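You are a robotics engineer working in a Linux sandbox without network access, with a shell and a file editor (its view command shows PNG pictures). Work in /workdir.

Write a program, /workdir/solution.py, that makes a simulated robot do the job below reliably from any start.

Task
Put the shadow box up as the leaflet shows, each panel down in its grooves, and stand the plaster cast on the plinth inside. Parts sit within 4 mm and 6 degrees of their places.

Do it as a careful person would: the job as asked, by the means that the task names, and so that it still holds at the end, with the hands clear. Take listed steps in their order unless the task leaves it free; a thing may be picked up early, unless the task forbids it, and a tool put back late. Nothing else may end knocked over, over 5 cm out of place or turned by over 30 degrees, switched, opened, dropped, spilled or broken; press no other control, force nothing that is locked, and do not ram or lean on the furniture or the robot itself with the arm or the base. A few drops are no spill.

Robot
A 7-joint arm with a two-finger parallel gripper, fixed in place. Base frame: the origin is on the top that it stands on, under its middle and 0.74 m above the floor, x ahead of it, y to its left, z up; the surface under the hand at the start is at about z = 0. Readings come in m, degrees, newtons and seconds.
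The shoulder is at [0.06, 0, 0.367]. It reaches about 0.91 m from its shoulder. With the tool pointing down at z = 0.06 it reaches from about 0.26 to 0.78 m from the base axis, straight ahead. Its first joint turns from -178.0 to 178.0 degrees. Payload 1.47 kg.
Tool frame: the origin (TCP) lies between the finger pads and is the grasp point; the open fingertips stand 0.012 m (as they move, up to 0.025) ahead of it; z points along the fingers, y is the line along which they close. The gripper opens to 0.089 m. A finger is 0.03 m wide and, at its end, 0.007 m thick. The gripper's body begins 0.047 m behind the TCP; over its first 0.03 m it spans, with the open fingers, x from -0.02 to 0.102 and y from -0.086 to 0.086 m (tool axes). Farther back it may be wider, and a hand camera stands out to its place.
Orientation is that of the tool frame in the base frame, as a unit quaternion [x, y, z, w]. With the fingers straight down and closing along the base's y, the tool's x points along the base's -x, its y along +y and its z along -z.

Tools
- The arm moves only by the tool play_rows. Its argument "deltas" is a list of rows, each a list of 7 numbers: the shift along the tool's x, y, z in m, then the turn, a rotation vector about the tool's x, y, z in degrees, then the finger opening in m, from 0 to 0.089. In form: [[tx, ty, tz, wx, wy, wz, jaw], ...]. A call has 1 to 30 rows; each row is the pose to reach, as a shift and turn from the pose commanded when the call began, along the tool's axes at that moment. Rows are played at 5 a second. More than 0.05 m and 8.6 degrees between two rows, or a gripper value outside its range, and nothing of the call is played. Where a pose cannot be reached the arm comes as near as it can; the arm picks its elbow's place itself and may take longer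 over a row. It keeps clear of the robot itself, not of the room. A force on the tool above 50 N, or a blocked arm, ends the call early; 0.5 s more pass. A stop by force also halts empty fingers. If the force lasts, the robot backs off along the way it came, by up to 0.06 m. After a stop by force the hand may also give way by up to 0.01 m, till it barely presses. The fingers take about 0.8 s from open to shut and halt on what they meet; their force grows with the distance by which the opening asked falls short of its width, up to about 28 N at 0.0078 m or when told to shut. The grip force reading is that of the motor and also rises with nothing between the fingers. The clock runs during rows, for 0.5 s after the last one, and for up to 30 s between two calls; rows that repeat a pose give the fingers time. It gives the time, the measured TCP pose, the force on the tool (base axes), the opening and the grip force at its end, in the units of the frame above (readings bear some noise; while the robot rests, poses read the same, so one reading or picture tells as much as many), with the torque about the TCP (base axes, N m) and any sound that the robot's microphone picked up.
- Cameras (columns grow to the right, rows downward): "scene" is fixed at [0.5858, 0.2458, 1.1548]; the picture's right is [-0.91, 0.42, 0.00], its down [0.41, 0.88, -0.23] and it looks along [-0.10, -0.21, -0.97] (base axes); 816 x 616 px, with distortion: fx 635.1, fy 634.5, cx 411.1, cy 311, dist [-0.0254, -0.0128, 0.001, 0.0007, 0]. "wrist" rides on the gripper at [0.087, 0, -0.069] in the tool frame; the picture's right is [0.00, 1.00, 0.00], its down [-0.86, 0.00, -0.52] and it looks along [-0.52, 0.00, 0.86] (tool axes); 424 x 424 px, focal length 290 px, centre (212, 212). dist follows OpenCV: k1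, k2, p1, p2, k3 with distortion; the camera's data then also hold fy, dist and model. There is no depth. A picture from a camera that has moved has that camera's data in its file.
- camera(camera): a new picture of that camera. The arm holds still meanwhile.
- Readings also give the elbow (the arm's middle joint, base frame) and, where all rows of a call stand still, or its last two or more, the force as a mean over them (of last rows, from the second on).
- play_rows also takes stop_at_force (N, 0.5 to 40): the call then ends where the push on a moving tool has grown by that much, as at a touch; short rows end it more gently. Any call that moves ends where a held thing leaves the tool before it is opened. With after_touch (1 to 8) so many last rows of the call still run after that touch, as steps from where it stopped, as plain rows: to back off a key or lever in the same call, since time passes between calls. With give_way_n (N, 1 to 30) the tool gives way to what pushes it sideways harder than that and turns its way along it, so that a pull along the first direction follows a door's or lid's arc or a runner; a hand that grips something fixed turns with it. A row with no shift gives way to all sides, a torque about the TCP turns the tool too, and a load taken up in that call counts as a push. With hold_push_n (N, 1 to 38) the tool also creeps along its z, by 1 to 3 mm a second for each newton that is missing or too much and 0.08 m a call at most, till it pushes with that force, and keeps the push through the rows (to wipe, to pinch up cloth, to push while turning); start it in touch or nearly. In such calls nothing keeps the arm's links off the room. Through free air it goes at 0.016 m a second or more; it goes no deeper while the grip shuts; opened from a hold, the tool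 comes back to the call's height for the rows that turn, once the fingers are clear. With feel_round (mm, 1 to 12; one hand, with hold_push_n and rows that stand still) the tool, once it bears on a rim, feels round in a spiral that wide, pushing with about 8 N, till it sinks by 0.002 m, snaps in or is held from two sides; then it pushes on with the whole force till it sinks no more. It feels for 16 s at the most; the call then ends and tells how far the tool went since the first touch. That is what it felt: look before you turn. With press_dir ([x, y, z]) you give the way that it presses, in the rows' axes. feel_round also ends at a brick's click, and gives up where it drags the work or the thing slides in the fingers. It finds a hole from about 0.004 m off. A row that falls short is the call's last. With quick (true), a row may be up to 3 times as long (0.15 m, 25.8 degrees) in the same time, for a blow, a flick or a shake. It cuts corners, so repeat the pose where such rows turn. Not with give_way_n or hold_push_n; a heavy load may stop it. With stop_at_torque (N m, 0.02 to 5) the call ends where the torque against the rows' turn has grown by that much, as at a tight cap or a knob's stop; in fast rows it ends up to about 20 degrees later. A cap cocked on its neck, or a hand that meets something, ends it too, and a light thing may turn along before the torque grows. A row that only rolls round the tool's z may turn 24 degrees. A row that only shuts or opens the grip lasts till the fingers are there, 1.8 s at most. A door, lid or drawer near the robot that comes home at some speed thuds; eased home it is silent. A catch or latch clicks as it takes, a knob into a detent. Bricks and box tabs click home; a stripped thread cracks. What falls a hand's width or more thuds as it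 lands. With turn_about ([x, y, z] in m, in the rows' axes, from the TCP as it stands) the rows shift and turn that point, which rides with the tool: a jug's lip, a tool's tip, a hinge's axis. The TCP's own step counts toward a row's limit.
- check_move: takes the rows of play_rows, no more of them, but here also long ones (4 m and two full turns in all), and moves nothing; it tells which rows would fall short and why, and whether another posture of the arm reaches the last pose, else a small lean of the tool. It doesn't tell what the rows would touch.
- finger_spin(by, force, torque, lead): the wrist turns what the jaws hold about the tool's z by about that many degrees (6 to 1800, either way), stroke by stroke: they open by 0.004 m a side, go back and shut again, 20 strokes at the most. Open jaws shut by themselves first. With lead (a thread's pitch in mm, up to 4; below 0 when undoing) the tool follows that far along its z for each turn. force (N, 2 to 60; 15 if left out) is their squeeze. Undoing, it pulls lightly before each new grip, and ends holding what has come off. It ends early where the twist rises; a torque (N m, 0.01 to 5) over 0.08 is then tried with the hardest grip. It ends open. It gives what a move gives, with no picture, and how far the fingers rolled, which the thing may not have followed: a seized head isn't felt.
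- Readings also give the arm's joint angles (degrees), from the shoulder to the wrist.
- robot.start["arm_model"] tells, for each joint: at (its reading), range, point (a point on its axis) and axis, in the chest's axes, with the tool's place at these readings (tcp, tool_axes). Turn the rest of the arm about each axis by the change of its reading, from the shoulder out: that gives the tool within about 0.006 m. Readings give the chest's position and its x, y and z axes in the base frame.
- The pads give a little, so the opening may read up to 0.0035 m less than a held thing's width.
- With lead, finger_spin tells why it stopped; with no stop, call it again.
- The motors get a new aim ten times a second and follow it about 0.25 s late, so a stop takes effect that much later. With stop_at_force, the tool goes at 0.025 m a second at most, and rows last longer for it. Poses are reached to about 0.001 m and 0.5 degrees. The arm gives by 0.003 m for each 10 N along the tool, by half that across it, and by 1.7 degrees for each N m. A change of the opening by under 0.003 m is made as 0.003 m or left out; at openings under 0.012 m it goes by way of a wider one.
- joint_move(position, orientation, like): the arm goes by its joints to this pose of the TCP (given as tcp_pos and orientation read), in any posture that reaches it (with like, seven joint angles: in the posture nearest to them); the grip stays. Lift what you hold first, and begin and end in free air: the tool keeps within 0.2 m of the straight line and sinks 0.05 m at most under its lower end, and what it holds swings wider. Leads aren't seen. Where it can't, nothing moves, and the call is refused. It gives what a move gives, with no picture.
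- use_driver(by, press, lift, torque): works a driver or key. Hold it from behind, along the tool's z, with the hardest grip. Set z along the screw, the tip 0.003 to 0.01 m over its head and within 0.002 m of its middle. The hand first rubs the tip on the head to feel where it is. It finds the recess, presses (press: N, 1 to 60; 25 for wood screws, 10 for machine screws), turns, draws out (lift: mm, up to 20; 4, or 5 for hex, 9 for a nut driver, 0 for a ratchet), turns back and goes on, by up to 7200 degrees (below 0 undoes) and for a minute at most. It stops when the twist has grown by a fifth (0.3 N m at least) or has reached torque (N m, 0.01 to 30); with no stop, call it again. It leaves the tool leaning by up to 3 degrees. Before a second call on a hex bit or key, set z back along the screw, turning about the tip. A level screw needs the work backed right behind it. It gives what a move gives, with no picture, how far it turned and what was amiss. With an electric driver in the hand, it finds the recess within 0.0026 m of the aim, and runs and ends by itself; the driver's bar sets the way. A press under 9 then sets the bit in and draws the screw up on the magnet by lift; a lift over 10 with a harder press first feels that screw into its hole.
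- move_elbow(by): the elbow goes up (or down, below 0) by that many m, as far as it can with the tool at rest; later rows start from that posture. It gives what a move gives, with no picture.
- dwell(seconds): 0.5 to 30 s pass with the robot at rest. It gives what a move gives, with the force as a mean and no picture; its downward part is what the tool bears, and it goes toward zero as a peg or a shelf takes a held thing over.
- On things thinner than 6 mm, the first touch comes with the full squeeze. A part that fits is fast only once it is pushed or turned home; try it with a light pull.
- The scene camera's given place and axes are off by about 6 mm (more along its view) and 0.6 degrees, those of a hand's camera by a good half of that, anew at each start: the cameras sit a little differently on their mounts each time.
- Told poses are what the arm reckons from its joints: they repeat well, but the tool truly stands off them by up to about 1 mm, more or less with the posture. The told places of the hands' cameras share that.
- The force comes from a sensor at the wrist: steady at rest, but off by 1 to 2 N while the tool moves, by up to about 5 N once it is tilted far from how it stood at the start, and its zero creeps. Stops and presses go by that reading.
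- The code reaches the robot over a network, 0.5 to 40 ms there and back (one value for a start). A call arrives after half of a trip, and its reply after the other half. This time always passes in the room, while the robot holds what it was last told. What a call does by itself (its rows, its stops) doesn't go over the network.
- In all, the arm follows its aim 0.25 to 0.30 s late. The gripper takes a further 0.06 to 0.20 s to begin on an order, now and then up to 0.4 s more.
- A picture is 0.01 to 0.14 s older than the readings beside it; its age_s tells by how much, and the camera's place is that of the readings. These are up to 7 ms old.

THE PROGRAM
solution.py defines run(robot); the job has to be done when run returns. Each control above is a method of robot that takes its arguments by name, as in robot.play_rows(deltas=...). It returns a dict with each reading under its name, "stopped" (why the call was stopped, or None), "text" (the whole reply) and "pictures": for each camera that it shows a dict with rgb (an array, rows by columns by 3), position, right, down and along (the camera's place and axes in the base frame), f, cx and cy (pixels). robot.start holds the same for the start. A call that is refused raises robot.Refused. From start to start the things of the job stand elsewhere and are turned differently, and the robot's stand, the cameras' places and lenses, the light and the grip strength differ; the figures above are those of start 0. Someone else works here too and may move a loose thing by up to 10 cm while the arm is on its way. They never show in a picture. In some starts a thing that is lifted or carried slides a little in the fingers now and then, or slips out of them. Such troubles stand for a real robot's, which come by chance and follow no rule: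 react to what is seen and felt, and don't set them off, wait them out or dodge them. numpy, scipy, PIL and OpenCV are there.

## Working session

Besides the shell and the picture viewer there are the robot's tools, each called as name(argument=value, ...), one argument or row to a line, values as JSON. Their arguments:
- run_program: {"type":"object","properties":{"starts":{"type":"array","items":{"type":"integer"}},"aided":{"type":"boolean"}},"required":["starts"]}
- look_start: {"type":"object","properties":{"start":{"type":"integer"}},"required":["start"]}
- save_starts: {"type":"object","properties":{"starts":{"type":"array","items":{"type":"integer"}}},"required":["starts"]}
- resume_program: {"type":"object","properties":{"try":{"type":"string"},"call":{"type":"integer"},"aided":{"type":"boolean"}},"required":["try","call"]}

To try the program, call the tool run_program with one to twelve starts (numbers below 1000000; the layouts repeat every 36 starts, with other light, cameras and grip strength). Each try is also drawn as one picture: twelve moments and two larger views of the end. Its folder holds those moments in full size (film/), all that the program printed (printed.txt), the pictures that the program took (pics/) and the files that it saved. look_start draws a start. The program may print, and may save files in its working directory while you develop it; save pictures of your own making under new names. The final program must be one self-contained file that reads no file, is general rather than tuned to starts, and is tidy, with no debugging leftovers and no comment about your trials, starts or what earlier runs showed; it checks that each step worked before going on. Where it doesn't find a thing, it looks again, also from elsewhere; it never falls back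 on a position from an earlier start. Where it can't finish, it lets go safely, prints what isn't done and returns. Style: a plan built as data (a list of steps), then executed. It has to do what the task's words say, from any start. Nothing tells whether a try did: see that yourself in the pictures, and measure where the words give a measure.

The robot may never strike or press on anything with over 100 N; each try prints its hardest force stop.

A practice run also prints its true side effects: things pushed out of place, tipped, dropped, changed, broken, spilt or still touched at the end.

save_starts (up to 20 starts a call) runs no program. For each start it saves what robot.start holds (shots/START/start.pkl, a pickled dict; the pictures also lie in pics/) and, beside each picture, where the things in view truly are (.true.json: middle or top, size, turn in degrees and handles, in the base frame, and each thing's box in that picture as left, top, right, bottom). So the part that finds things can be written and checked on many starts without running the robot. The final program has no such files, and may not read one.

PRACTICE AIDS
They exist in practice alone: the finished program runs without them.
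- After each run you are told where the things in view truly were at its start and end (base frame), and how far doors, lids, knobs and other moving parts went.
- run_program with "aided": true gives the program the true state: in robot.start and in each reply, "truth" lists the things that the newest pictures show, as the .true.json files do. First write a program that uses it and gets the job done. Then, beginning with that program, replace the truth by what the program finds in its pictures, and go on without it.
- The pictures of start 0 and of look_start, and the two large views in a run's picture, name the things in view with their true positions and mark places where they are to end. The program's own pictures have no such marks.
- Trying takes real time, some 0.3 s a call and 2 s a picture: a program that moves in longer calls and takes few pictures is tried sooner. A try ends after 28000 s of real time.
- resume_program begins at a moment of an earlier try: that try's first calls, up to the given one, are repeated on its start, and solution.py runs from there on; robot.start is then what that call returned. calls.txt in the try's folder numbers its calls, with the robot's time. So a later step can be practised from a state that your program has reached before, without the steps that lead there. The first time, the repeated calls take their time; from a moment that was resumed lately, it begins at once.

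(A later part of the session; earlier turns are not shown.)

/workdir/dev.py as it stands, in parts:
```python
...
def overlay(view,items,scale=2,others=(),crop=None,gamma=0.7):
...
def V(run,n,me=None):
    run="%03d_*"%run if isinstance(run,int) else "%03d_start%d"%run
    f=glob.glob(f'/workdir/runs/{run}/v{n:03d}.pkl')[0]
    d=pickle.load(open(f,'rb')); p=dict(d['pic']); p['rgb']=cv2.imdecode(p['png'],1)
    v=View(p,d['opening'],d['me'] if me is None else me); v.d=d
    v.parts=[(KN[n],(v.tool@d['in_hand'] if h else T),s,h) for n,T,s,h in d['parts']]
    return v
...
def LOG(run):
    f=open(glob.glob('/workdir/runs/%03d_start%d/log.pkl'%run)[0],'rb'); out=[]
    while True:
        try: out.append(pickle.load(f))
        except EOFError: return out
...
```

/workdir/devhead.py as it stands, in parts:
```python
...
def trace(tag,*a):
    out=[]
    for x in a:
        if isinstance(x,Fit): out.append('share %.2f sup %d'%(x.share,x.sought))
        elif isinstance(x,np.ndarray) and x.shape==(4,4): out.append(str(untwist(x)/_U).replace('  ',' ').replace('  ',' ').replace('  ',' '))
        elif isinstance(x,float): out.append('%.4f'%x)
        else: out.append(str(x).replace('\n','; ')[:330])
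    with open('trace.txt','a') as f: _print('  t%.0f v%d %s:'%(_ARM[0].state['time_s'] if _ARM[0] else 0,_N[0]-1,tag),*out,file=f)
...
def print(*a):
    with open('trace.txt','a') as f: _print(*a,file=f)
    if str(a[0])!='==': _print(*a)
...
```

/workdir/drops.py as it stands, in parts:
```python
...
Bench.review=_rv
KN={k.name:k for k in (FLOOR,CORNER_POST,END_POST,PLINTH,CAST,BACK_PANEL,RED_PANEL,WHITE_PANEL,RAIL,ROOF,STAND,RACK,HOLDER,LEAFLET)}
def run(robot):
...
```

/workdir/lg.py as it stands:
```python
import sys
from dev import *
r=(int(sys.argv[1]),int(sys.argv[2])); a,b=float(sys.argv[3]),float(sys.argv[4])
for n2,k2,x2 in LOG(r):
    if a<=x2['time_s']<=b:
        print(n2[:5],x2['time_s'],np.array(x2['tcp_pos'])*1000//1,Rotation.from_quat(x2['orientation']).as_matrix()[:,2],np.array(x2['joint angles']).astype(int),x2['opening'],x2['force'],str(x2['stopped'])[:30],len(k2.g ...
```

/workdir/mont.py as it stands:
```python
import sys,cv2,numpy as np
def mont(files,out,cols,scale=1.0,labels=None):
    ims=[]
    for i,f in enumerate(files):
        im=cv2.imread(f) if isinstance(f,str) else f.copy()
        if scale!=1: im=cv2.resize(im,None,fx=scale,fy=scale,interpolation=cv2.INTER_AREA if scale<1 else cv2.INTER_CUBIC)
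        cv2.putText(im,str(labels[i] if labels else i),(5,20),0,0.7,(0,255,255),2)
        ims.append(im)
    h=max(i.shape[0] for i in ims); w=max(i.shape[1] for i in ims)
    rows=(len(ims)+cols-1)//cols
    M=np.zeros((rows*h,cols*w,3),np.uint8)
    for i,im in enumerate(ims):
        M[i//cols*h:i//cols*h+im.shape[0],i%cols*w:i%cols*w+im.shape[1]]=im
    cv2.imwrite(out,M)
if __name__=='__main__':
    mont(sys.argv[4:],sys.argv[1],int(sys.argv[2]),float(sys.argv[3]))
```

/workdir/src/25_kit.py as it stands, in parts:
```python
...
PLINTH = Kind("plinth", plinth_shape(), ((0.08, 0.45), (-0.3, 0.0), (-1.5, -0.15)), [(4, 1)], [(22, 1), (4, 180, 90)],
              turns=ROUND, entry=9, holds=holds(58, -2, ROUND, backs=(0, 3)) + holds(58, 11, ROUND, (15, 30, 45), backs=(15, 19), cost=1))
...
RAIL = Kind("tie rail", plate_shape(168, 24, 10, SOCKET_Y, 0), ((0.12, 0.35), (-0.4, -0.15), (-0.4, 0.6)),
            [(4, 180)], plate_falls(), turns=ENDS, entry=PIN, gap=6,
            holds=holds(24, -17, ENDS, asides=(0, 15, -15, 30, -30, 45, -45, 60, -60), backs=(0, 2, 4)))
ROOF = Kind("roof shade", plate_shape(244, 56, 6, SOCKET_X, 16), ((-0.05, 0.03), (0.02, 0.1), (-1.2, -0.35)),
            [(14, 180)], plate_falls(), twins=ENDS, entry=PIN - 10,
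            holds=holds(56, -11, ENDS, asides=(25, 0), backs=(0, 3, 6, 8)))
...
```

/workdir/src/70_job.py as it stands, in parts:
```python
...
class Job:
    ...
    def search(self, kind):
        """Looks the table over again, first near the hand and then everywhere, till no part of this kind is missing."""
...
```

```bash
cd /workdir; sed -n '208,350p' runs/044_start245/trace.txt | grep -v review | cut -c1-150
```

```text
  t472 v63 down: [ 1.11 -0.96 -0.69] [0.2, 0.1, 0.1] True
  t475 v64 pick: share 0.86 sup 169 [-0.2 -0.8 -1.12 0.07 0.62 -0.02]
== right tie rail
  t475 v64 choose: 1.0018 [ 0. 0. 21. 180. 0. 0.] 0.0360 True
  t480 v65 still: share 0.92 sup 175 [ 0.31 0.47 -0.68 -0.01 -0.29 0.16]
  t480 v65 pick: share 0.96 sup 173 [ 0.29 0.49 -2.05 0.48 0.45 0.18]
  t480 v65 choose: inf None None None
  t480 v65 drag: [ 517.09 -519.89 33.83 155.88 -90. -0. ] [-4.34 24.62  0.  ]
  t490 v66 still: share 0.94 sup 127 [ 0.1 -0.1 0.28 -0.04 -0.38 0.03]
  t490 v66 pick: share 0.94 sup 329 [ 0.02 -0.05 0.34 -0.85 -0.4 0.04]
  t500 v67 pick: share 0.96 sup 126 [-1.77 -0.96 0.41 0.13 -0.1 0.06]
== right tie rail
  t500 v67 choose: 1.6022 [ 15. 0. 21. 180. 0. 0.] 0.0360 True
  t509 v68 still: share 0.94 sup 158 [-0.3 0.35 -0.04 0. 0.33 0.03]
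  t509 v68 pick: share 0.90 sup 313 [-0. 0.23 -0.16 -1.14 0.26 0.12]
  t509 v68 choose: inf None None None
  t509 v68 drag: [ 514.78 -498.8 34.82 155.88 -90. -0. ] [-4.34 24.62  0.  ]
  t519 v69 still: share 0.93 sup 183 [ 0.35 0.23 0.05 0.19 0.01 -0.05]
  t519 v69 pick: share 0.87 sup 480 [ 0.18 0.03 0.28 0.44 0.11 -0.01]
  t529 v70 pick: share 0.96 sup 110 [-6.64 -3.31 0.52 1.02 -0.01 0.01]
== right tie rail
  t529 v70 choose: 1.0027 [ 0. 0. 21. 180. 0. 0.] 0.0360 True
  t536 v71 still: share 0.91 sup 175 [ 0.44 0.46 -0.64 0. -0.3 -0.09]
  t536 v71 pick: share 0.89 sup 311 [ 0.17 0.43 -1.12 -1.04 -0.42 -0.06]
  t536 v71 choose: inf None None None
  t536 v71 drag: [ 514.46 -482.44 34.55 155.88 -90. -0. ] [ -4.34 -24.62   0.  ]
  t546 v72 still: share 0.93 sup 169 [ 0.79 0.37 -0.22 0.11 0.24 0. ]
  t546 v72 pick: share 0.84 sup 425 [ 0.25 0.06 0.12 1.02 0.17 -0.07]
  t556 v73 pick: share 0.97 sup 103 [ 4.6 -4.86 1.71 0.62 -0.14 -0.04]
== right tie rail
  t556 v73 choose: 1.0024 [ 0. 0. 21. 180. 0. 0.] 0.0360 True
  t563 v74 still: share 0.90 sup 175 [ 1.27 1.52 -0.82 -0.02 -0.33 0.08]
  t563 v74 pick: share 0.56 sup 342 [ 1.23 1.57 -2.79 -9.85 0.29 0.17]
  t563 v74 choose: inf None None None
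  t563 v74 drag: [ 514.93 -500.51 35.41 155.88 -90. -0. ] [-4.34 24.62  0.  ]
  t573 v75 still: share 0.62 sup 232 [ 0.23 0.99 0.11 0.05 -0.2 -0.15]
  t573 v75 pick: share 0.67 sup 608 [ 0.13 -0.24 0.89 9.06 -0.08 -0.1 ]
  t584 v76 pick: share 0.96 sup 111 [-8.54 -3.25 -0.01 0.75 -0.09 -0. ]
== right tie rail
  t584 v76 choose: inf None None None
  t584 v76 drag: [ 514.75 -486.37 34.35 155.88 -90. -0. ] [-4.34 24.62  0.  ]
  t590 v77 still: share 0.92 sup 124 [ 0.36 0.57 -0.11 -0.06 0.02 0. ]
  t590 v77 pick: share 0.81 sup 238 [ 0.18 0.29 0.06 -0.5 0.11 -0.07]
  t600 v78 pick: share 0.94 sup 110 [-4.28 -2.72 0.32 0.51 -0.03 0.17]
== right tie rail
  t600 v78 choose: 1.0012 [ 0. 0. 21. 180. 0. 0.] 0.0360 True
  t607 v79 still: share 0.94 sup 176 [ 0.06 0.34 -0.28 0.01 0.06 -0.09]
  t607 v79 pick: share 0.92 sup 309 [-0.01 0.28 -0.46 -1.7 -0.11 -0.02]
  t607 v79 choose: inf None None None
  t607 v79 drag: [ 514.2 -468.86 34.68 155.88 -90. -0. ] [ -4.34 -24.62   0.  ]
  t617 v80 still: share 0.93 sup 170 [-0.23 0.02 0.04 0.14 0.04 -0.08]
  t617 v80 pick: share 0.92 sup 455 [-0.06 0.02 -0.03 0.49 0.04 -0.04]
  t627 v81 pick: share 0.97 sup 103 [ 8.63 -2.65 -0.24 0.53 0.21 0.06]
== right tie rail
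  t627 v81 choose: inf None None None
  t627 v81 drag: [ 514.19 -485.26 34.29 155.88 -90. -0. ] [ -4.34 -24.62   0.  ]
  t634 v82 still: share 0.92 sup 143 [ 0.21 0.27 -0.35 -0.01 0.19 -0.01]
  t634 v82 pick: share 0.93 sup 236 [ 0.07 0.39 -1.09 0.24 -0.55 -0.18]
  t645 v83 pick: share 0.97 sup 102 [ 9.32 -4.81 1.45 0.3 -0.23 -0.06]
== right tie rail
  t645 v83 choose: 1.6065 [ 15. 0. 21. 180. 0. 0.] 0.0360 True
  t652 v84 still: share 0.92 sup 158 [ 1.15 0.83 -0.19 0. 0.31 0.16]
  t652 v84 pick: share 0.85 sup 270 [ 0.04 0.82 -1.26 -4.66 -0.01 0.18]
  t652 v84 choose: inf None None None
  t652 v84 drag: [ 514.34 -500.13 34.38 155.88 -90. -0. ] [-4.34 24.62  0.  ]
  t662 v85 still: share 0.83 sup 231 [ 0.49 -0.07 0.28 0.87 0.16 -0.17]
  t662 v85 pick: share 0.83 sup 456 [ 0.39 -0.1 0.2 2.69 0.18 -0.02]
  t674 v86 pick: share 0.96 sup 120 [-7.62 -3.06 1.57 0.9 0.37 -0.01]
== right tie rail
  t674 v86 choose: 1.0015 [ 0. 0. 21. 180. 0. 0.] 0.0360 True
  t680 v87 still: share 0.95 sup 175 [-0.23 -0.44 0.13 -0. 0.43 0.04]
  t680 v87 pick: share 0.92 sup 287 [-0.07 -0.42 0.7 2.3 0.34 0.02]
  t683 v88 still: share 0.87 sup 187 [ 1.11 0.74 -1.15 -0.03 -0.34 -0.02]
  t683 v88 pick: share 0.63 sup 473 [-0.13 0.49 -1.39 0.02 -0.92 -0.12]
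  t686 v89 still: share 0.84 sup 186 [ 0.65 -0.17 0.17 -0.01 0.99 0.1 ]
  t688 v89 grip: 0.0240 [-0.8, 0.8, 3.5]
  t689 v89 lift: 0.0240 0.1000
  t695 v90 TRUTH: tie rail [ 0.94  0.75 -1.  ] 1
  t695 v90 held: share 0.78 sup 149 [ 1.34 -0.02 -0.31 -0.1 -0.98 -0.25]
  t695 v90 slid: share 0.78 sup 149 [ 1.37 -0.15 -0.26 -0.42 -1.02 -0.25] 57 57
  t695 v90 built: share 0.60 sup 398 [ 0.43 3.57 -0.03 0.03 -0. 0.03]
  t704 v90 down: [ 0.44 -0.18 -0.86] [0.0, 0.4, 0.1] True
  t706 v91 pick: share 0.88 sup 168 [ 0.01 -0.23 -1.52 0.04 0.37 -0.38]
== roof shade
  t706 v91 choose: 0.0034 [ 25. 0. 11. 180. 0. 0.] 0.0720 True
  t713 v92 still: share 0.77 sup 223 [ 2.41 -0.05 -0.03 -0.07 0.23 0.11]
  t713 v92 pick: share 0.77 sup 223 [ 2.43 -0.03 -0.12 -0.41 0.29 0.11]
  t716 v93 still: share 0.76 sup 225 [-0.28 -0.1 0.07 -0.03 0.46 -0.02]
  t716 v93 pick: share 0.74 sup 449 [ 0.02 0.11 -0.1 -1.77 0.26 -0.01]
  t719 v94 still: share 0.78 sup 168 [-0.39 0.44 -0.41 0.01 -0.18 -0.01]
  t721 v94 grip: 0.0561 [-0.2, 0.2, -0.2]
  t722 v94 lift: 0.0561 0.5000
  t732 v95 TRUTH: roof shade [-0.1  -0.19 -0.41] 1
  t732 v95 held: share 0.78 sup 134 [ 0.3 -0.16 0.25 -0.05 0.27 -0.2 ]
  t732 v95 slid: share 0.78 sup 134 [ 0.31 0.11 0.23 0.67 0.26 -0.2 ] 51 51
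  t732 v95 built: share 0.87 sup 104 [ 1.69 3.95 -0.01 -0. -0. 0.1 ]
  t740 v95 down: [-0.01 -0.55 -1.05] [-0.1, 0.3, 0.8] True
  t742 v96 pick: share 0.80 sup 238 [ 0.48 -0.45 0.15 0.06 0.1 -0.2 ]
== roof shade
  t742 v96 choose: 0.0009 [ 25. 0. 11. 180. 0. 0.] 0.0720 True
  t744 v97 still: share 0.77 sup 232 [-1. -0.21 -0.51 -0.02 0.04 -0.02]
  t744 v97 pick: share 0.72 sup 474 [ 0.03 -0.09 -0.19 -0.02 0.15 -0.01]
  t747 v98 still: share 0.81 sup 211 [-1.12 0.3 -0.55 0.02 -0.05 -0.02]
  t747 v98 pick: share 0.70 sup 680 [-1.06 0.1 -0.44 0.48 -0.1 0.01]
  t750 v99 still: share 0.83 sup 155 [ 0.39 -0.04 -0.02 -0.04 -0.08 0.01]
  t752 v99 grip: 0.0561 [0.0, -0.2, 0.7]
  t754 v99 lift: 0.0561 0.2000
  t755 v100 TRUTH: roof shade [ 0.28  0.05 -0.32] 0
  t755 v100 held: share 0.79 sup 133 [-0.17 0.03 0.02 0.14 0.12 -0.14]
  t755 v100 slid: share 0.79 sup 133 [-0.18 0.02 0.03 0.1 0.12 -0.14] 51 52
  t755 v100 built: share 0.89 sup 97 [ 1.06 3.98 -0.02 -0. -0. 0.1 ]
  t761 v100 down: [-0.36  0.13  9.43] [0.1, 0.0, 1.3] True
  t763 v101 TRUTH: roof shade [ 0.08 -0.33  0.55] 0
  t763 v101 held: share 0.69 sup 133 [ 0.05 0.07 0.43 0.4 -0.27 0.06]
  t763 v101 slid: share 0.79 sup 133 [ 0.06 0.44 0.8 1.25 -0.03 -0. ] 52 39
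  t763 v101 built: share 0.88 sup 99 [ 1.34 3.68 -0.01 -0. -0. 0.07]
  t770 v101 down: [-0.18 -0.31 10.  ] [0.0, 0.3, 1.0] True
  t772 v102 TRUTH: roof shade [ 0.4  -0.15  0.12] 1
  t772 v102 held: share 0.73 sup 133 [-0.02 -0.02 0.15 0.02 -0.07 0.03]
  t772 v102 slid: share 0.81 sup 114 [21.46 -0.25 0.3 -0.52 -0.02 0.02] 47 45
  t772 v102 built: share 0.91 sup 89 [ 1.38 3.8 -0.01 -0. -0. 0.08]
  t778 v102 down: [ 0.49 -0.34 10.12] [0.0, 0.1, 0.4] True
  t779 v103 TRUTH: roof shade [ 0.12 -0.14  0.55] 1
  t779 v103 held: share 0.75 sup 133 [ 0.03 0.03 0.17 0.06 -0. -0.01]
  t779 v103 slid: share 0.84 sup 113 [23.83 -0.65 0.41 -1.69 0.05 -0.01] 50 47
  t779 v103 built: share 0.92 sup 89 [ 1.93 3.59 -0.01 -0. -0. 0.11]
  t786 v103 down: [ 0.46 -0.23  9.9 ] [0.1, -0.2, 0.7] True
  t788 v104 TRUTH: roof shade [ 0.37 -1.07  0.52] 1
  t788 v104 held: share 0.72 sup 132 [ 0.05 0.03 0.28 0.18 -0.07 0.02]
  t788 v104 slid: share 0.83 sup 114 [21.03 -0.16 0.55 -0.34 0.04 -0. ] 49 42
  t788 v104 REPLAN: [21.27 -0.2 0.18 1.12 -0.06 0.13]
  t791 v105 TRUTH: roof shade [-20.93  -1.22   0.1 ] 1
  t791 v105 held: share 0.78 sup 114 [-0.01 -0.03 -0.04 -0.05 0.01 0.02]
  t791 v105 slid: share 0.73 sup 133 [-21.07 -0.35 0. -1.01 0. 0.03] 44 43
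  t791 v105 built: share 0.92 sup 165 [ 1.58 3.14 -0.01 -0. -0. 0.1 ]
  t798 v105 down: [-0.13  0.05  4.05] [-0.5, -0.1, 0.6] True
  t805 v105 press: 4.3357
roof shade: the roof shade sticks above its place
== roof shade
  t807 v105 choose: 0.0011 [ 25. 0. 11. 180. 0. 0.] 0.0720 True
  t808 v106 still: share 0.57 sup 239 [-0.6 0.34 0.02 0.05 1.11 -0.03]
  t808 v106 pick: share 0.65 sup 244 [-0.19 0.17 -0.3 1.16 3.01 -0.16]
  t811 v107 still: share 0.69 sup 212 [-1.32 -0.12 0.16 -0.01 -0.32 0.06]
```

```bash
cd /workdir; python - <<'EOF'
import glob,re,numpy as np
for f in sorted(glob.glob('runs/0[2-4]*_start*/trace.txt')):
    L=open(f).read().split('\n'); 
    if any('DROP' in l for l in L): continue
    last=None
    for i,l in enumerate(L):
        if ' lift:' in l or 'shifted' in l: last='fresh'
        elif 'down:' in l or 'feel' in l: last='touched'
        if 'TRUTH' in l and last=='fresh':
            m=re.search(r'TRUTH: (.*) \[(.*)\] (\S+)',l); e=np.array(m[2].split(),float); last='seen'
            if np.linalg.norm(e)>4.5 and np.linalg.norm(e)<70: print(f[5:17],m[1],e,m[3], '|', L[i+1].split(':')[1][:60] if 'held' in L[i+1] else '')
EOF
sed -n '185,222p' runs/044_start246/trace.txt | cut -c1-130; python lg.py 44 245 215 228
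```

```text
025_start60/ side panel [ 2.05 -0.41  5.75] 2 |  share 0.77 sup 185 [-1.11 0.14 4.43 0.04 2.08 -0.07]
031_start132 back panel [ 3.05 -5.76  2.84] 6 |  share 0.31 sup 140 [-1.66 2.16 3.6 0.38 -1.17 -0.48]
033_start145 side panel [-0.24 -0.73  7.33] 2 |  share 0.81 sup 126 [-0.7 -0.08 6.65 0. 2.04 -0.01]
033_start145 side panel [-2.17 -1.02 29.52] 1 |  share 0.56 sup 134 [-1.66 -0.2 5.28 -0.09 0.3 0.07]
033_start148 end post [-3.81 -1.47 14.88] 0 |  share 0.49 sup 84 [-1.63 -0.13 1. -0.01 2.03 -0.03]
033_start148 side panel [-1.04 -0.61 23.35] 0 |  share 0.53 sup 142 [ 0.38 -0.05 0.36 -0.03 0.63 -0.08]
036_start170 side panel [ 1.93 -0.57 11.09] 4 |  share 0.77 sup 172 [-1.03 0.29 7.65 0.14 2.74 -0.17]
038_start150 side panel [ 12.09   1.61 -14.15] 5 |  share 0.47 sup 130 [ 4.75 0.27 -3.83 -0.64 -0.2 -0.18]
038_start150 side panel [-6.27  1.47 -0.68] 0 |  share 0.86 sup 116 [-5.55 -0.33 -1.4 -0.06 -0.68 -0.01]
038_start150 side panel [  9.32   1.14 -14.41] 5 |  share 0.48 sup 133 [ 6.81 -0.18 -3.58 0.17 2.17 0.02]
038_start150 side panel [-6.47  1.39  0.16] 0 |  share 0.85 sup 114 [-5.74 -0.33 -0.7 -0.04 -1. -0.02]
038_start150 side panel [  8.73   1.13 -15.77] 4 |  share 0.58 sup 132 [ 6.71 -0.15 -5.57 0.02 1.76 -0.11]
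038_start150 side panel [-4.55  0.42  3.38] 2 |  share 0.82 sup 119 [-5.39 -0.3 1.86 -0.07 1. -0.04]
038_start150 side panel [ 11.88   0.91 -16.  ] 4 |  share 0.46 sup 126 [ 5.67 0.01 -5.99 -0.16 -0.77 0.06]
038_start150 side panel [-3.52  0.89  4.57] 3 |  share 0.81 sup 117 [-4.54 -0.35 1.84 -0.03 0.01 0.01]
038_start150 side panel [ 12.11   0.59 -14.89] 4 |  share 0.46 sup 131 [ 3.22 0.19 -4.6 -0.55 0.62 -0.19]
038_start150 side panel [-3.34  1.08 16.89] 0 |  share 0.60 sup 117 [-3.05 -0.77 2.31 -0.17 -1.45 0.38]
040_start227 side panel [ 1.88 -0.12  4.95] 2 |  share 0.74 sup 132 [0.12 0.41 3.12 0.14 1.67 0.04]
041_start229 turning plinth [ 0.17 -0.52 13.08] 4 |  share 0.18 sup 163 [-1.81 0.38 -4.03 -0.25 -2.81 -0.02]
041_start234 back panel [2.38 0.48 3.8 ] 4 |  share 0.76 sup 130 [-1.01 0.81 0.7 0.21 2.13 -0.01]
041_start236 side panel [ 6.04 -0.78 31.42] 0 |  share 0.57 sup 140 [ 4.74 0.4 0.73 0.38 4.44 -0.08]
041_start236 side panel [24.12 22.26 43.14] 19 |  share 0.39 sup 134 [ 0.65 0.3 0.42 0.78 -1.33 -0.64]
041_start236 side panel [38.55 -0.96  0.45] 0 |  share 0.69 sup 131 [-1.84 -0.14 3.99 0.72 -1.25 -0.08]
041_start236 side panel [23.42 -0.93 -0.2 ] 0 |  share 0.65 sup 130 [-3.72 -0.14 3.79 0.72 -0.12 -0.07]
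041_start236 side panel [ 8.3  -0.04 -0.43] 0 |  share 0.58 sup 141 [ 3.54 0.12 6.38 0.04 4.17 -0.06]
041_start237 back panel [ 5.07  0.96 19.99] 5 |  share 0.71 sup 146 [ 1.44 -0.15 1.56 -0. 2.76 0.05]
042_start239 side panel [ 5.4  -1.23  2.36] 5 |  share 0.85 sup 144 [ 1.79 0.07 0.08 0.54 3.31 -0.23]
042_start241 back panel [-35.29  -0.72   3.79] 0 |  share 0.41 sup 117 [-2.28 -0.59 2.51 0.34 -2.36 0.67]
042_start241 back panel [-35.05  -0.85   3.13] 0 |  share 0.34 sup 128 [-2.29 -0.36 -0.65 0.59 -0.17 0.49]
042_start241 back panel [-21.19  -0.13   2.39] 0 |  share 0.60 sup 118 [-12.66 -0.3 -2.03 0.44 -2.51 0.57]
042_start241 back panel [-5.58  0.03  3.06] 0 |  share 0.74 sup 125 [-7.2 -0.49 0.3 0.04 1.61 -0.05]
044_start243 side panel [ 3.24 -0.42 28.17] 0 |  share 0.48 sup 137 [ 3.1 -0.83 -1.43 -0.25 2.61 0.35]
044_start245 roof shade [-20.02  -0.3    0.3 ] 0 |  share 0.68 sup 133 [ 1.45 0.1 0.18 0.27 -0.18 0.09]
044_start246 back panel [ 3.67 -0.92 24.02] 0 |  share 0.45 sup 186 [ 1.75 1.41 -0.94 0.55 1.18 -0.22]
044_start246 side panel [-25.91  -0.3   -1.31] 0 |  share 0.35 sup 112 [-3.81 -0.18 0.01 0.05 -1.89 -0.91]
044_start246 side panel [-10.35  -0.3   -0.62] 0 |  share 0.61 sup 126 [-5.32 1.3 -0.02 -0.07 -1.93 -1.02]
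  t415 v53 built: share 0.77 sup 569 [ 0.86 -0.61 0.01 0.02 0.01 -0.1 ]
  t422 v53 down: [  0.72   0.27 151.82] [-0.3, 0.3, -0.2] True
  t425 v54 TRUTH: side panel [-1.88 -1.79  0.29] 1
  t425 v54 held: share 0.67 sup 122 [ 0.78 0.3 -0.01 0.19 1.03 -0.49]
  t425 v54 slid: share 0.73 sup 124 [ 3.38 -0.16 -5.78 -0.08 -1.91 -0.17] 41 34
  t425 v54 built: share 0.77 sup 573 [ 0.5 -0.86 0.01 0.02 0.01 -0.03]
  t432 v54 CAUGHT: 2.0000
  t434 v55 TRUTH: side panel [-7.02 -1.27  1.12] 7
  t434 v55 held: share 0.50 sup 103 [-0.56 -0.39 -0.01 0.12 -1.87 0.74]
  t434 v55 slid: share 0.70 sup 95 [ 1.7 -0.11 1.35 0.17 -6.6 0.2 ] 29 10
  t434 v55 SLID: True [ 6.28 0.88 -3.76 0.2 -9.05 -0.77]
  t434 v55 berth: 1.7242 [262.03 401.33 155. 0. 0. -40. ] 558
  t445 v55 set down: [0.25 0.08 4.83]
  t450 v55 shifted: 0.0038
  t451 v55 JOINTS:
  t456 v56 TRUTH: side panel [-25.91  -0.3   -1.31] 0
  t456 v56 held: share 0.35 sup 112 [-3.81 -0.18 0.01 0.05 -1.89 -0.91]
  t456 v56 slid: share 0.76 sup 122 [-21.81 1.98 -0.82 0.2 2.37 -1.57] 43 -6
  t456 v56 SLID: True [-21.81 1.98 -0.82 0.2 2.37 -1.57]
  t456 v56 berth: 1.7177 [252.09 407.38 155. 0. 0. -40. ] 538
  t466 v56 set down: [-1.04 -0.07 -0.44]
  t472 v56 shifted: 0.0038
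  t473 v56 JOINTS:
  t478 v57 TRUTH: side panel [-10.35  -0.3   -0.62] 0
  t478 v57 held: share 0.61 sup 126 [-5.32 1.3 -0.02 -0.07 -1.93 -1.02]
  t478 v57 slid: share 0.69 sup 122 [-7.93 0.73 -2.94 0.09 -0.27 -0.1 ] 36 27
  t478 v57 SLID: True [-7.93 0.73 -2.94 0.09 -0.27 -0.1 ]
  t478 v57 berth: 1.7184 [252.18 407.52 155. 0. 0. -40. ] 536
  t488 v57 set down: [-0.79 -0.22 -0.6 ]
  t494 v57 shifted: 0.0038
  t495 v57 JOINTS:
  t500 v58 TRUTH: side panel [-1.4  -0.1  -0.54] 0
  t500 v58 held: share 0.64 sup 127 [ 1.01 0.91 0.01 0.06 -0.63 -0.35]
  t500 v58 slid: share 0.65 sup 141 [ 0.46 0.76 -1.82 0.1 -0.11 -0.11] 35 31
  t500 v58 built: share 0.74 sup 613 [ 0.41 -0.69 0.02 0.03 0.02 -0.11]
  t513 v58 down: [0.7  0.1  0.22] [0.0, -0.1, 0.7] True
  t516 v59 pick: share 0.60 sup 92 [ 0. 0.78 0. -0.05 0. -0.04]
== left tie rail
play_ 215.9 [434. -67. 140.] [-0.    0.25 -0.97] [ -18    7    3  143   23   35 -125] 0.0888 [0.5, 0.2, 0.3] None 4
play_ 216.8 [435. -66. 141.] [-0.    0.24 -0.97] [ -18    6    3  143   22   35 -124] 0.0888 [0.4, 0.1, 0.2] None 1
play_ 218.0 [435. -59.  70.] [-0.    0.24 -0.97] [ -18   19    6  142   29   23 -130] 0.0741 [0.7, 0.0, 0.1] None 3
play_ 219.0 [435. -58.  70.] [ 0.    0.25 -0.97] [ -19   20    7  142   30   23 -131] 0.0741 [0.3, 0.4, 0.0] None 1
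play_ 221.1 [436. -48.  31.] [ 0.    0.25 -0.97] [ -20   27   10  141   33   17 -134] 0.0741 [0.4, 0.3, 0.0] None 8
play_ 222.8 [435. -49.  33.] [ 0.    0.25 -0.97] [ -20   27   10  141   33   17 -133] 0.0 [-0.7, -0.5, 6.8] None 2
play_ 225.0 [435. -49.  33.] [ 0.    0.25 -0.97] [ -20   27   10  141   33   17 -133] 0.0735 [0.6, -0.1, 0.0] None 2
play_ 226.5 [435. -64. 119.] [ 0.    0.25 -0.97] [ -19   10    5  143   25   31 -126] 0.0735 [0.6, 0.2, 0.0] None 5
play_ 227.9 [434. -64. 268.] [ 0.    0.25 -0.97] [ -19  -10    3  137   17   57 -116] 0.0888 [0.4, 0.1, -0.7] None 4
```

```bash
cd /workdir; export OMP_NUM_THREADS=1; python - <<'EOF'
from dev import *
ims=[]
for n in (30,31,35,65,104,105):
    v=V((44,245),n); ims.append(overlay(v,[(k.shape,T) for k,T,s,h in v.parts if k in (PLINTH,RAIL,ROOF)],scale=1.3))
cv2.imwrite('tmp/m.png',np.vstack([np.hstack(ims[:3]),np.hstack(ims[3:])]))
EOF
```

```text
Traceback (most recent call last):
  File "<stdin>", line 4, in <module>
  File "/workdir/dev.py", line 63, in V
    v.parts=[(KN[n],(v.tool@d['in_hand'] if h else T),s,h) for n,T,s,h in d['parts']]
              ~~^^^
KeyError: 'block'
```

View /workdir/tmp/m.png

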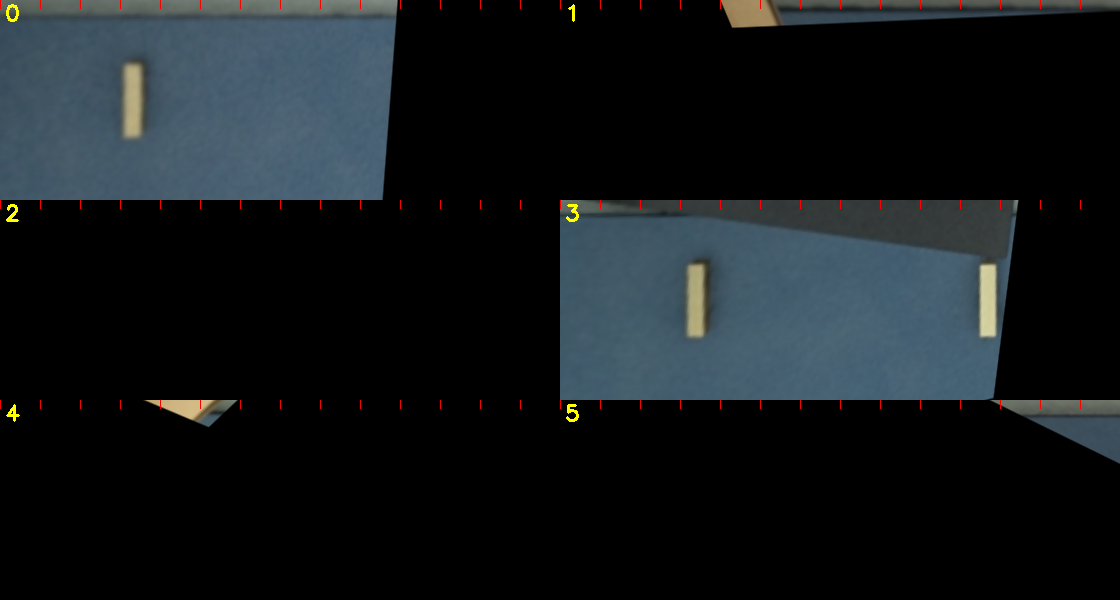

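```bash
cd /workdir; sed -i 's/STAND,RACK,HOLDER,LEAFLET)}/STAND,RACK,HOLDER,BLOCK,LEAFLET)}/' dev.py drops.py; export OMP_NUM_THREADS=1; python - <<'EOF'
from dev import *
ims=[]
for n in (30,31,35,65,104,105):
    v=V((44,245),n); ims.append(overlay(v,[(k.shape,T) for k,T,s,h in v.parts if k in (PLINTH,RAIL,ROOF)],scale=1.3))
cv2.imwrite('tmp/m.png',np.vstack([np.hstack(ims[:3]),np.hstack(ims[3:])]))
EOF
sed -n '350,375p' runs/044_start245/trace.txt | cut -c1-130; grep board runs/044_start245/trace.txt
```

```text
  t811 v107 still: share 0.69 sup 212 [-1.32 -0.12 0.16 -0.01 -0.32 0.06]
  t811 v107 pick: share 0.66 sup 459 [-0.14 0.04 0.16 -1.14 -0.38 0.05]
  t814 v108 still: share 0.76 sup 157 [ 0.49 0.1 -0.1 -0.06 0.14 0.01]
  t816 v108 grip: 0.0561 [0.2, -0.2, 0.1]
  t818 v108 lift: 0.0561 0.9000
  t819 v109 TRUTH: roof shade [-20.02  -0.3    0.3 ] 0
  t819 v109 held: share 0.68 sup 133 [ 1.45 0.1 0.18 0.27 -0.18 0.09]
  t819 v109 slid: share 0.74 sup 140 [-19.86 -0.31 0.2 -0.76 -0.15 0.07] 47 37
  t819 v109 REPLAN: [-20.02 0.2 0.1 -0.76 0.01 -0.07]
  t822 v110 TRUTH: roof shade [-0.28 -0.53 -0.4 ] 1
  t822 v110 held: share 0.73 sup 139 [-0.03 -0.03 -0. -0.07 -0.03 -0. ]
  t822 v110 slid: share 0.73 sup 138 [-0.04 0.23 -0.01 0.64 -0.03 0. ] 45 45
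  t822 v110 built: share 0.80 sup 170 [ 1.45 3.67 0.01 -0. -0.02 0.04]
  t829 v110 down: [ 0.66 -0.52 -0.43] [-0.2, 0.4, 0.4] True
  t832 v111 pick: share 0.78 sup 227 [ 0.47 -0.19 -0.51 -0.07 0.16 -0.15]
  t38 v12 board: [ 347.45 -525.05 0. 0. 0. 1.08] [0.16 0.13]
  t38 v12 board: [355. 70. 0. 0. 0. 0.] [0.15 0.13]
```

View /workdir/tmp/m.png

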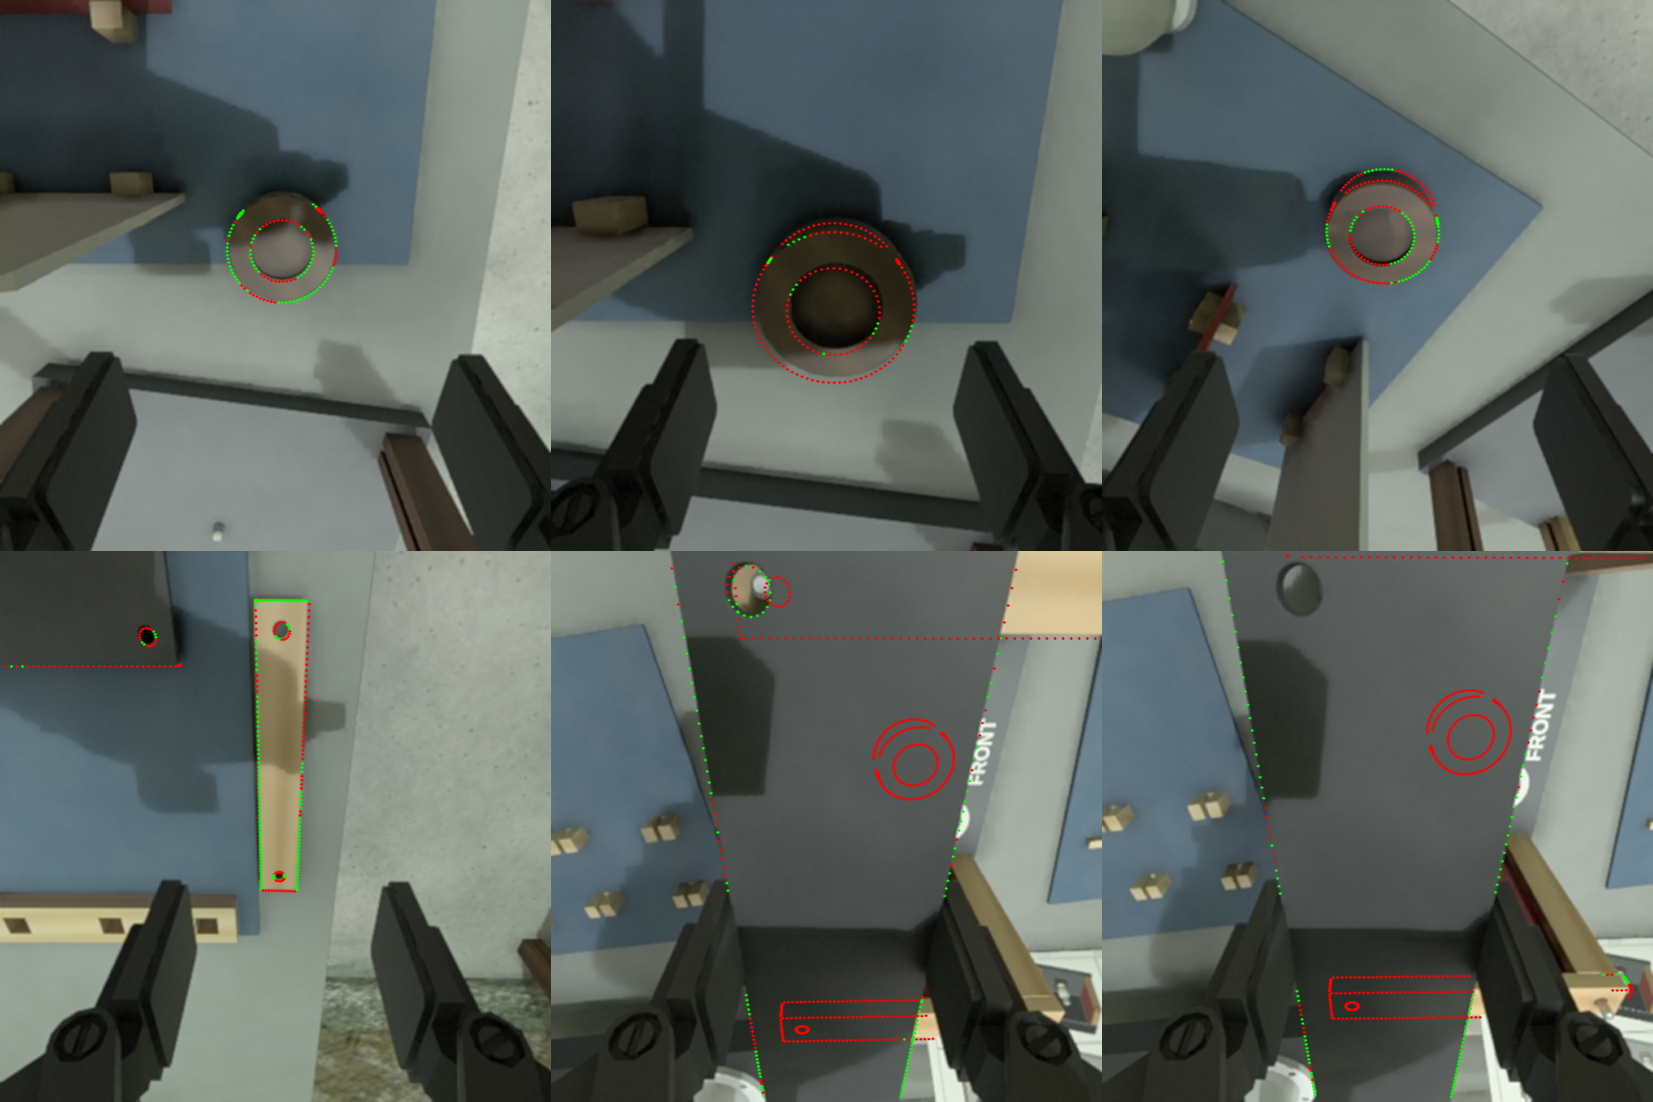

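```bash
cd /workdir; python - <<'EOF'
import glob,re,numpy as np
n=0
for f in sorted(glob.glob('runs/0[2-4]*_start*/trace.txt')):
    if f[5:8] in ('042','043'): continue
    t=open(f).read()
    if '== plinth' not in t: continue
    s=t[t.index('== plinth'):].split('== plaster')[0]
    d=[(re.search(r'\[(.*?)\]',l)[1].split(),l.endswith('True')) for l in s.split('\n') if ' down:' in l]
    d=[x for x,b in d if b]
    n+=1
    if len(d)>1: print(f[5:17],[tuple(x) for x in d])
print(n)
EOF
python - <<'EOF'
import sys; sys.argv=['']
from dev import *
for r in ((44,245),(44,275)):
  for n,k,x in LOG(r):
    if 'feel_round' in k: print(x['text'].split('chest axes')[-1][50:600],x['stopped'])
EOF
```

```text
022_start53/ [('0.08', '-0.26', '8.71'), ('0.35', '0.21', '-0.15')]
025_start60/ [('-0.2', '0.35', '8.74'), ('0.26', '-0.03', '0.57')]
033_start145 [('0.76', '0.07', '8.53'), ('0.17', '-0.29', '-0.06')]
033_start147 [('0.11', '0.13', '5.63'), ('0.28', '-0.51', '2.51')]
036_start163 [('0.29', '0.34', '8.78'), ('-0.08', '0.04', '0.3')]
036_start170 [('0.53', '-0.15', '7.3'), ('0.52', '-0.18', '-0.1')]
037_start155 [('-1.31', '-0.22', '8.74'), ('-0.13', '0.08', '16.11'), ('0.71', '-0.23', '15.58'), ('0.59', '-0.01', '16.38'), ('0.56', '-0.38', '13.79'), ('0.18', '-0.27', '14.01'), ('-0.71', '-0.4', '13.16'), ('-0.12', '-0.68', '9.36'), ('0.07', '-0.85', '13.9'), ('1.29', '0.2', '15.48'), ('1.', '0.21', '15.58'), ('0.91', '0.68', '16.2'), ('0.78', '-0.34', '15.57'), ('0.89', '0.37', '16.06'), ('0.41', '0.3', '15.92'), ('0.46', '0.34', '15.68'), ('1.', '0.88', '15.23'), ('-0.02', '0.14', '14.96')]
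040_start222 [('0.42', '-0.09', '7.92'), ('0.06', '0.13', '8.14'), ('0.31', '0.27', '0.25')]
040_start223 [('-0.06', '-0.18', '7.93'), ('0.01', '-0.07', '0.05')]
041_start229 [('0.05', '0.14', '7.95'), ('-0.18', '-0.05', '8.07'), ('-0.04', '0.34', '8.'), ('0.03', '-0.06', '8.67'), ('-0.18', '0.03', '0.3')]
044_start244 [('0.39', '-0.34', '2.46'), ('0.39', '-0.34', '2.46')]
044_start245 [('0.56', '-0.14', '7.32'), ('1.73', '4.6', '-2.98')]
044_start275 [('0.36', '-0.45', '8.23'), ('6.96', '2.21', '-3.07'), ('0.26', '-0.26', '-0.29'), ('-0.1', '-0.34', '0.03')]
41
01, 0.0001, 1.0]] None
01, 0.0001, 1.0]] None
```

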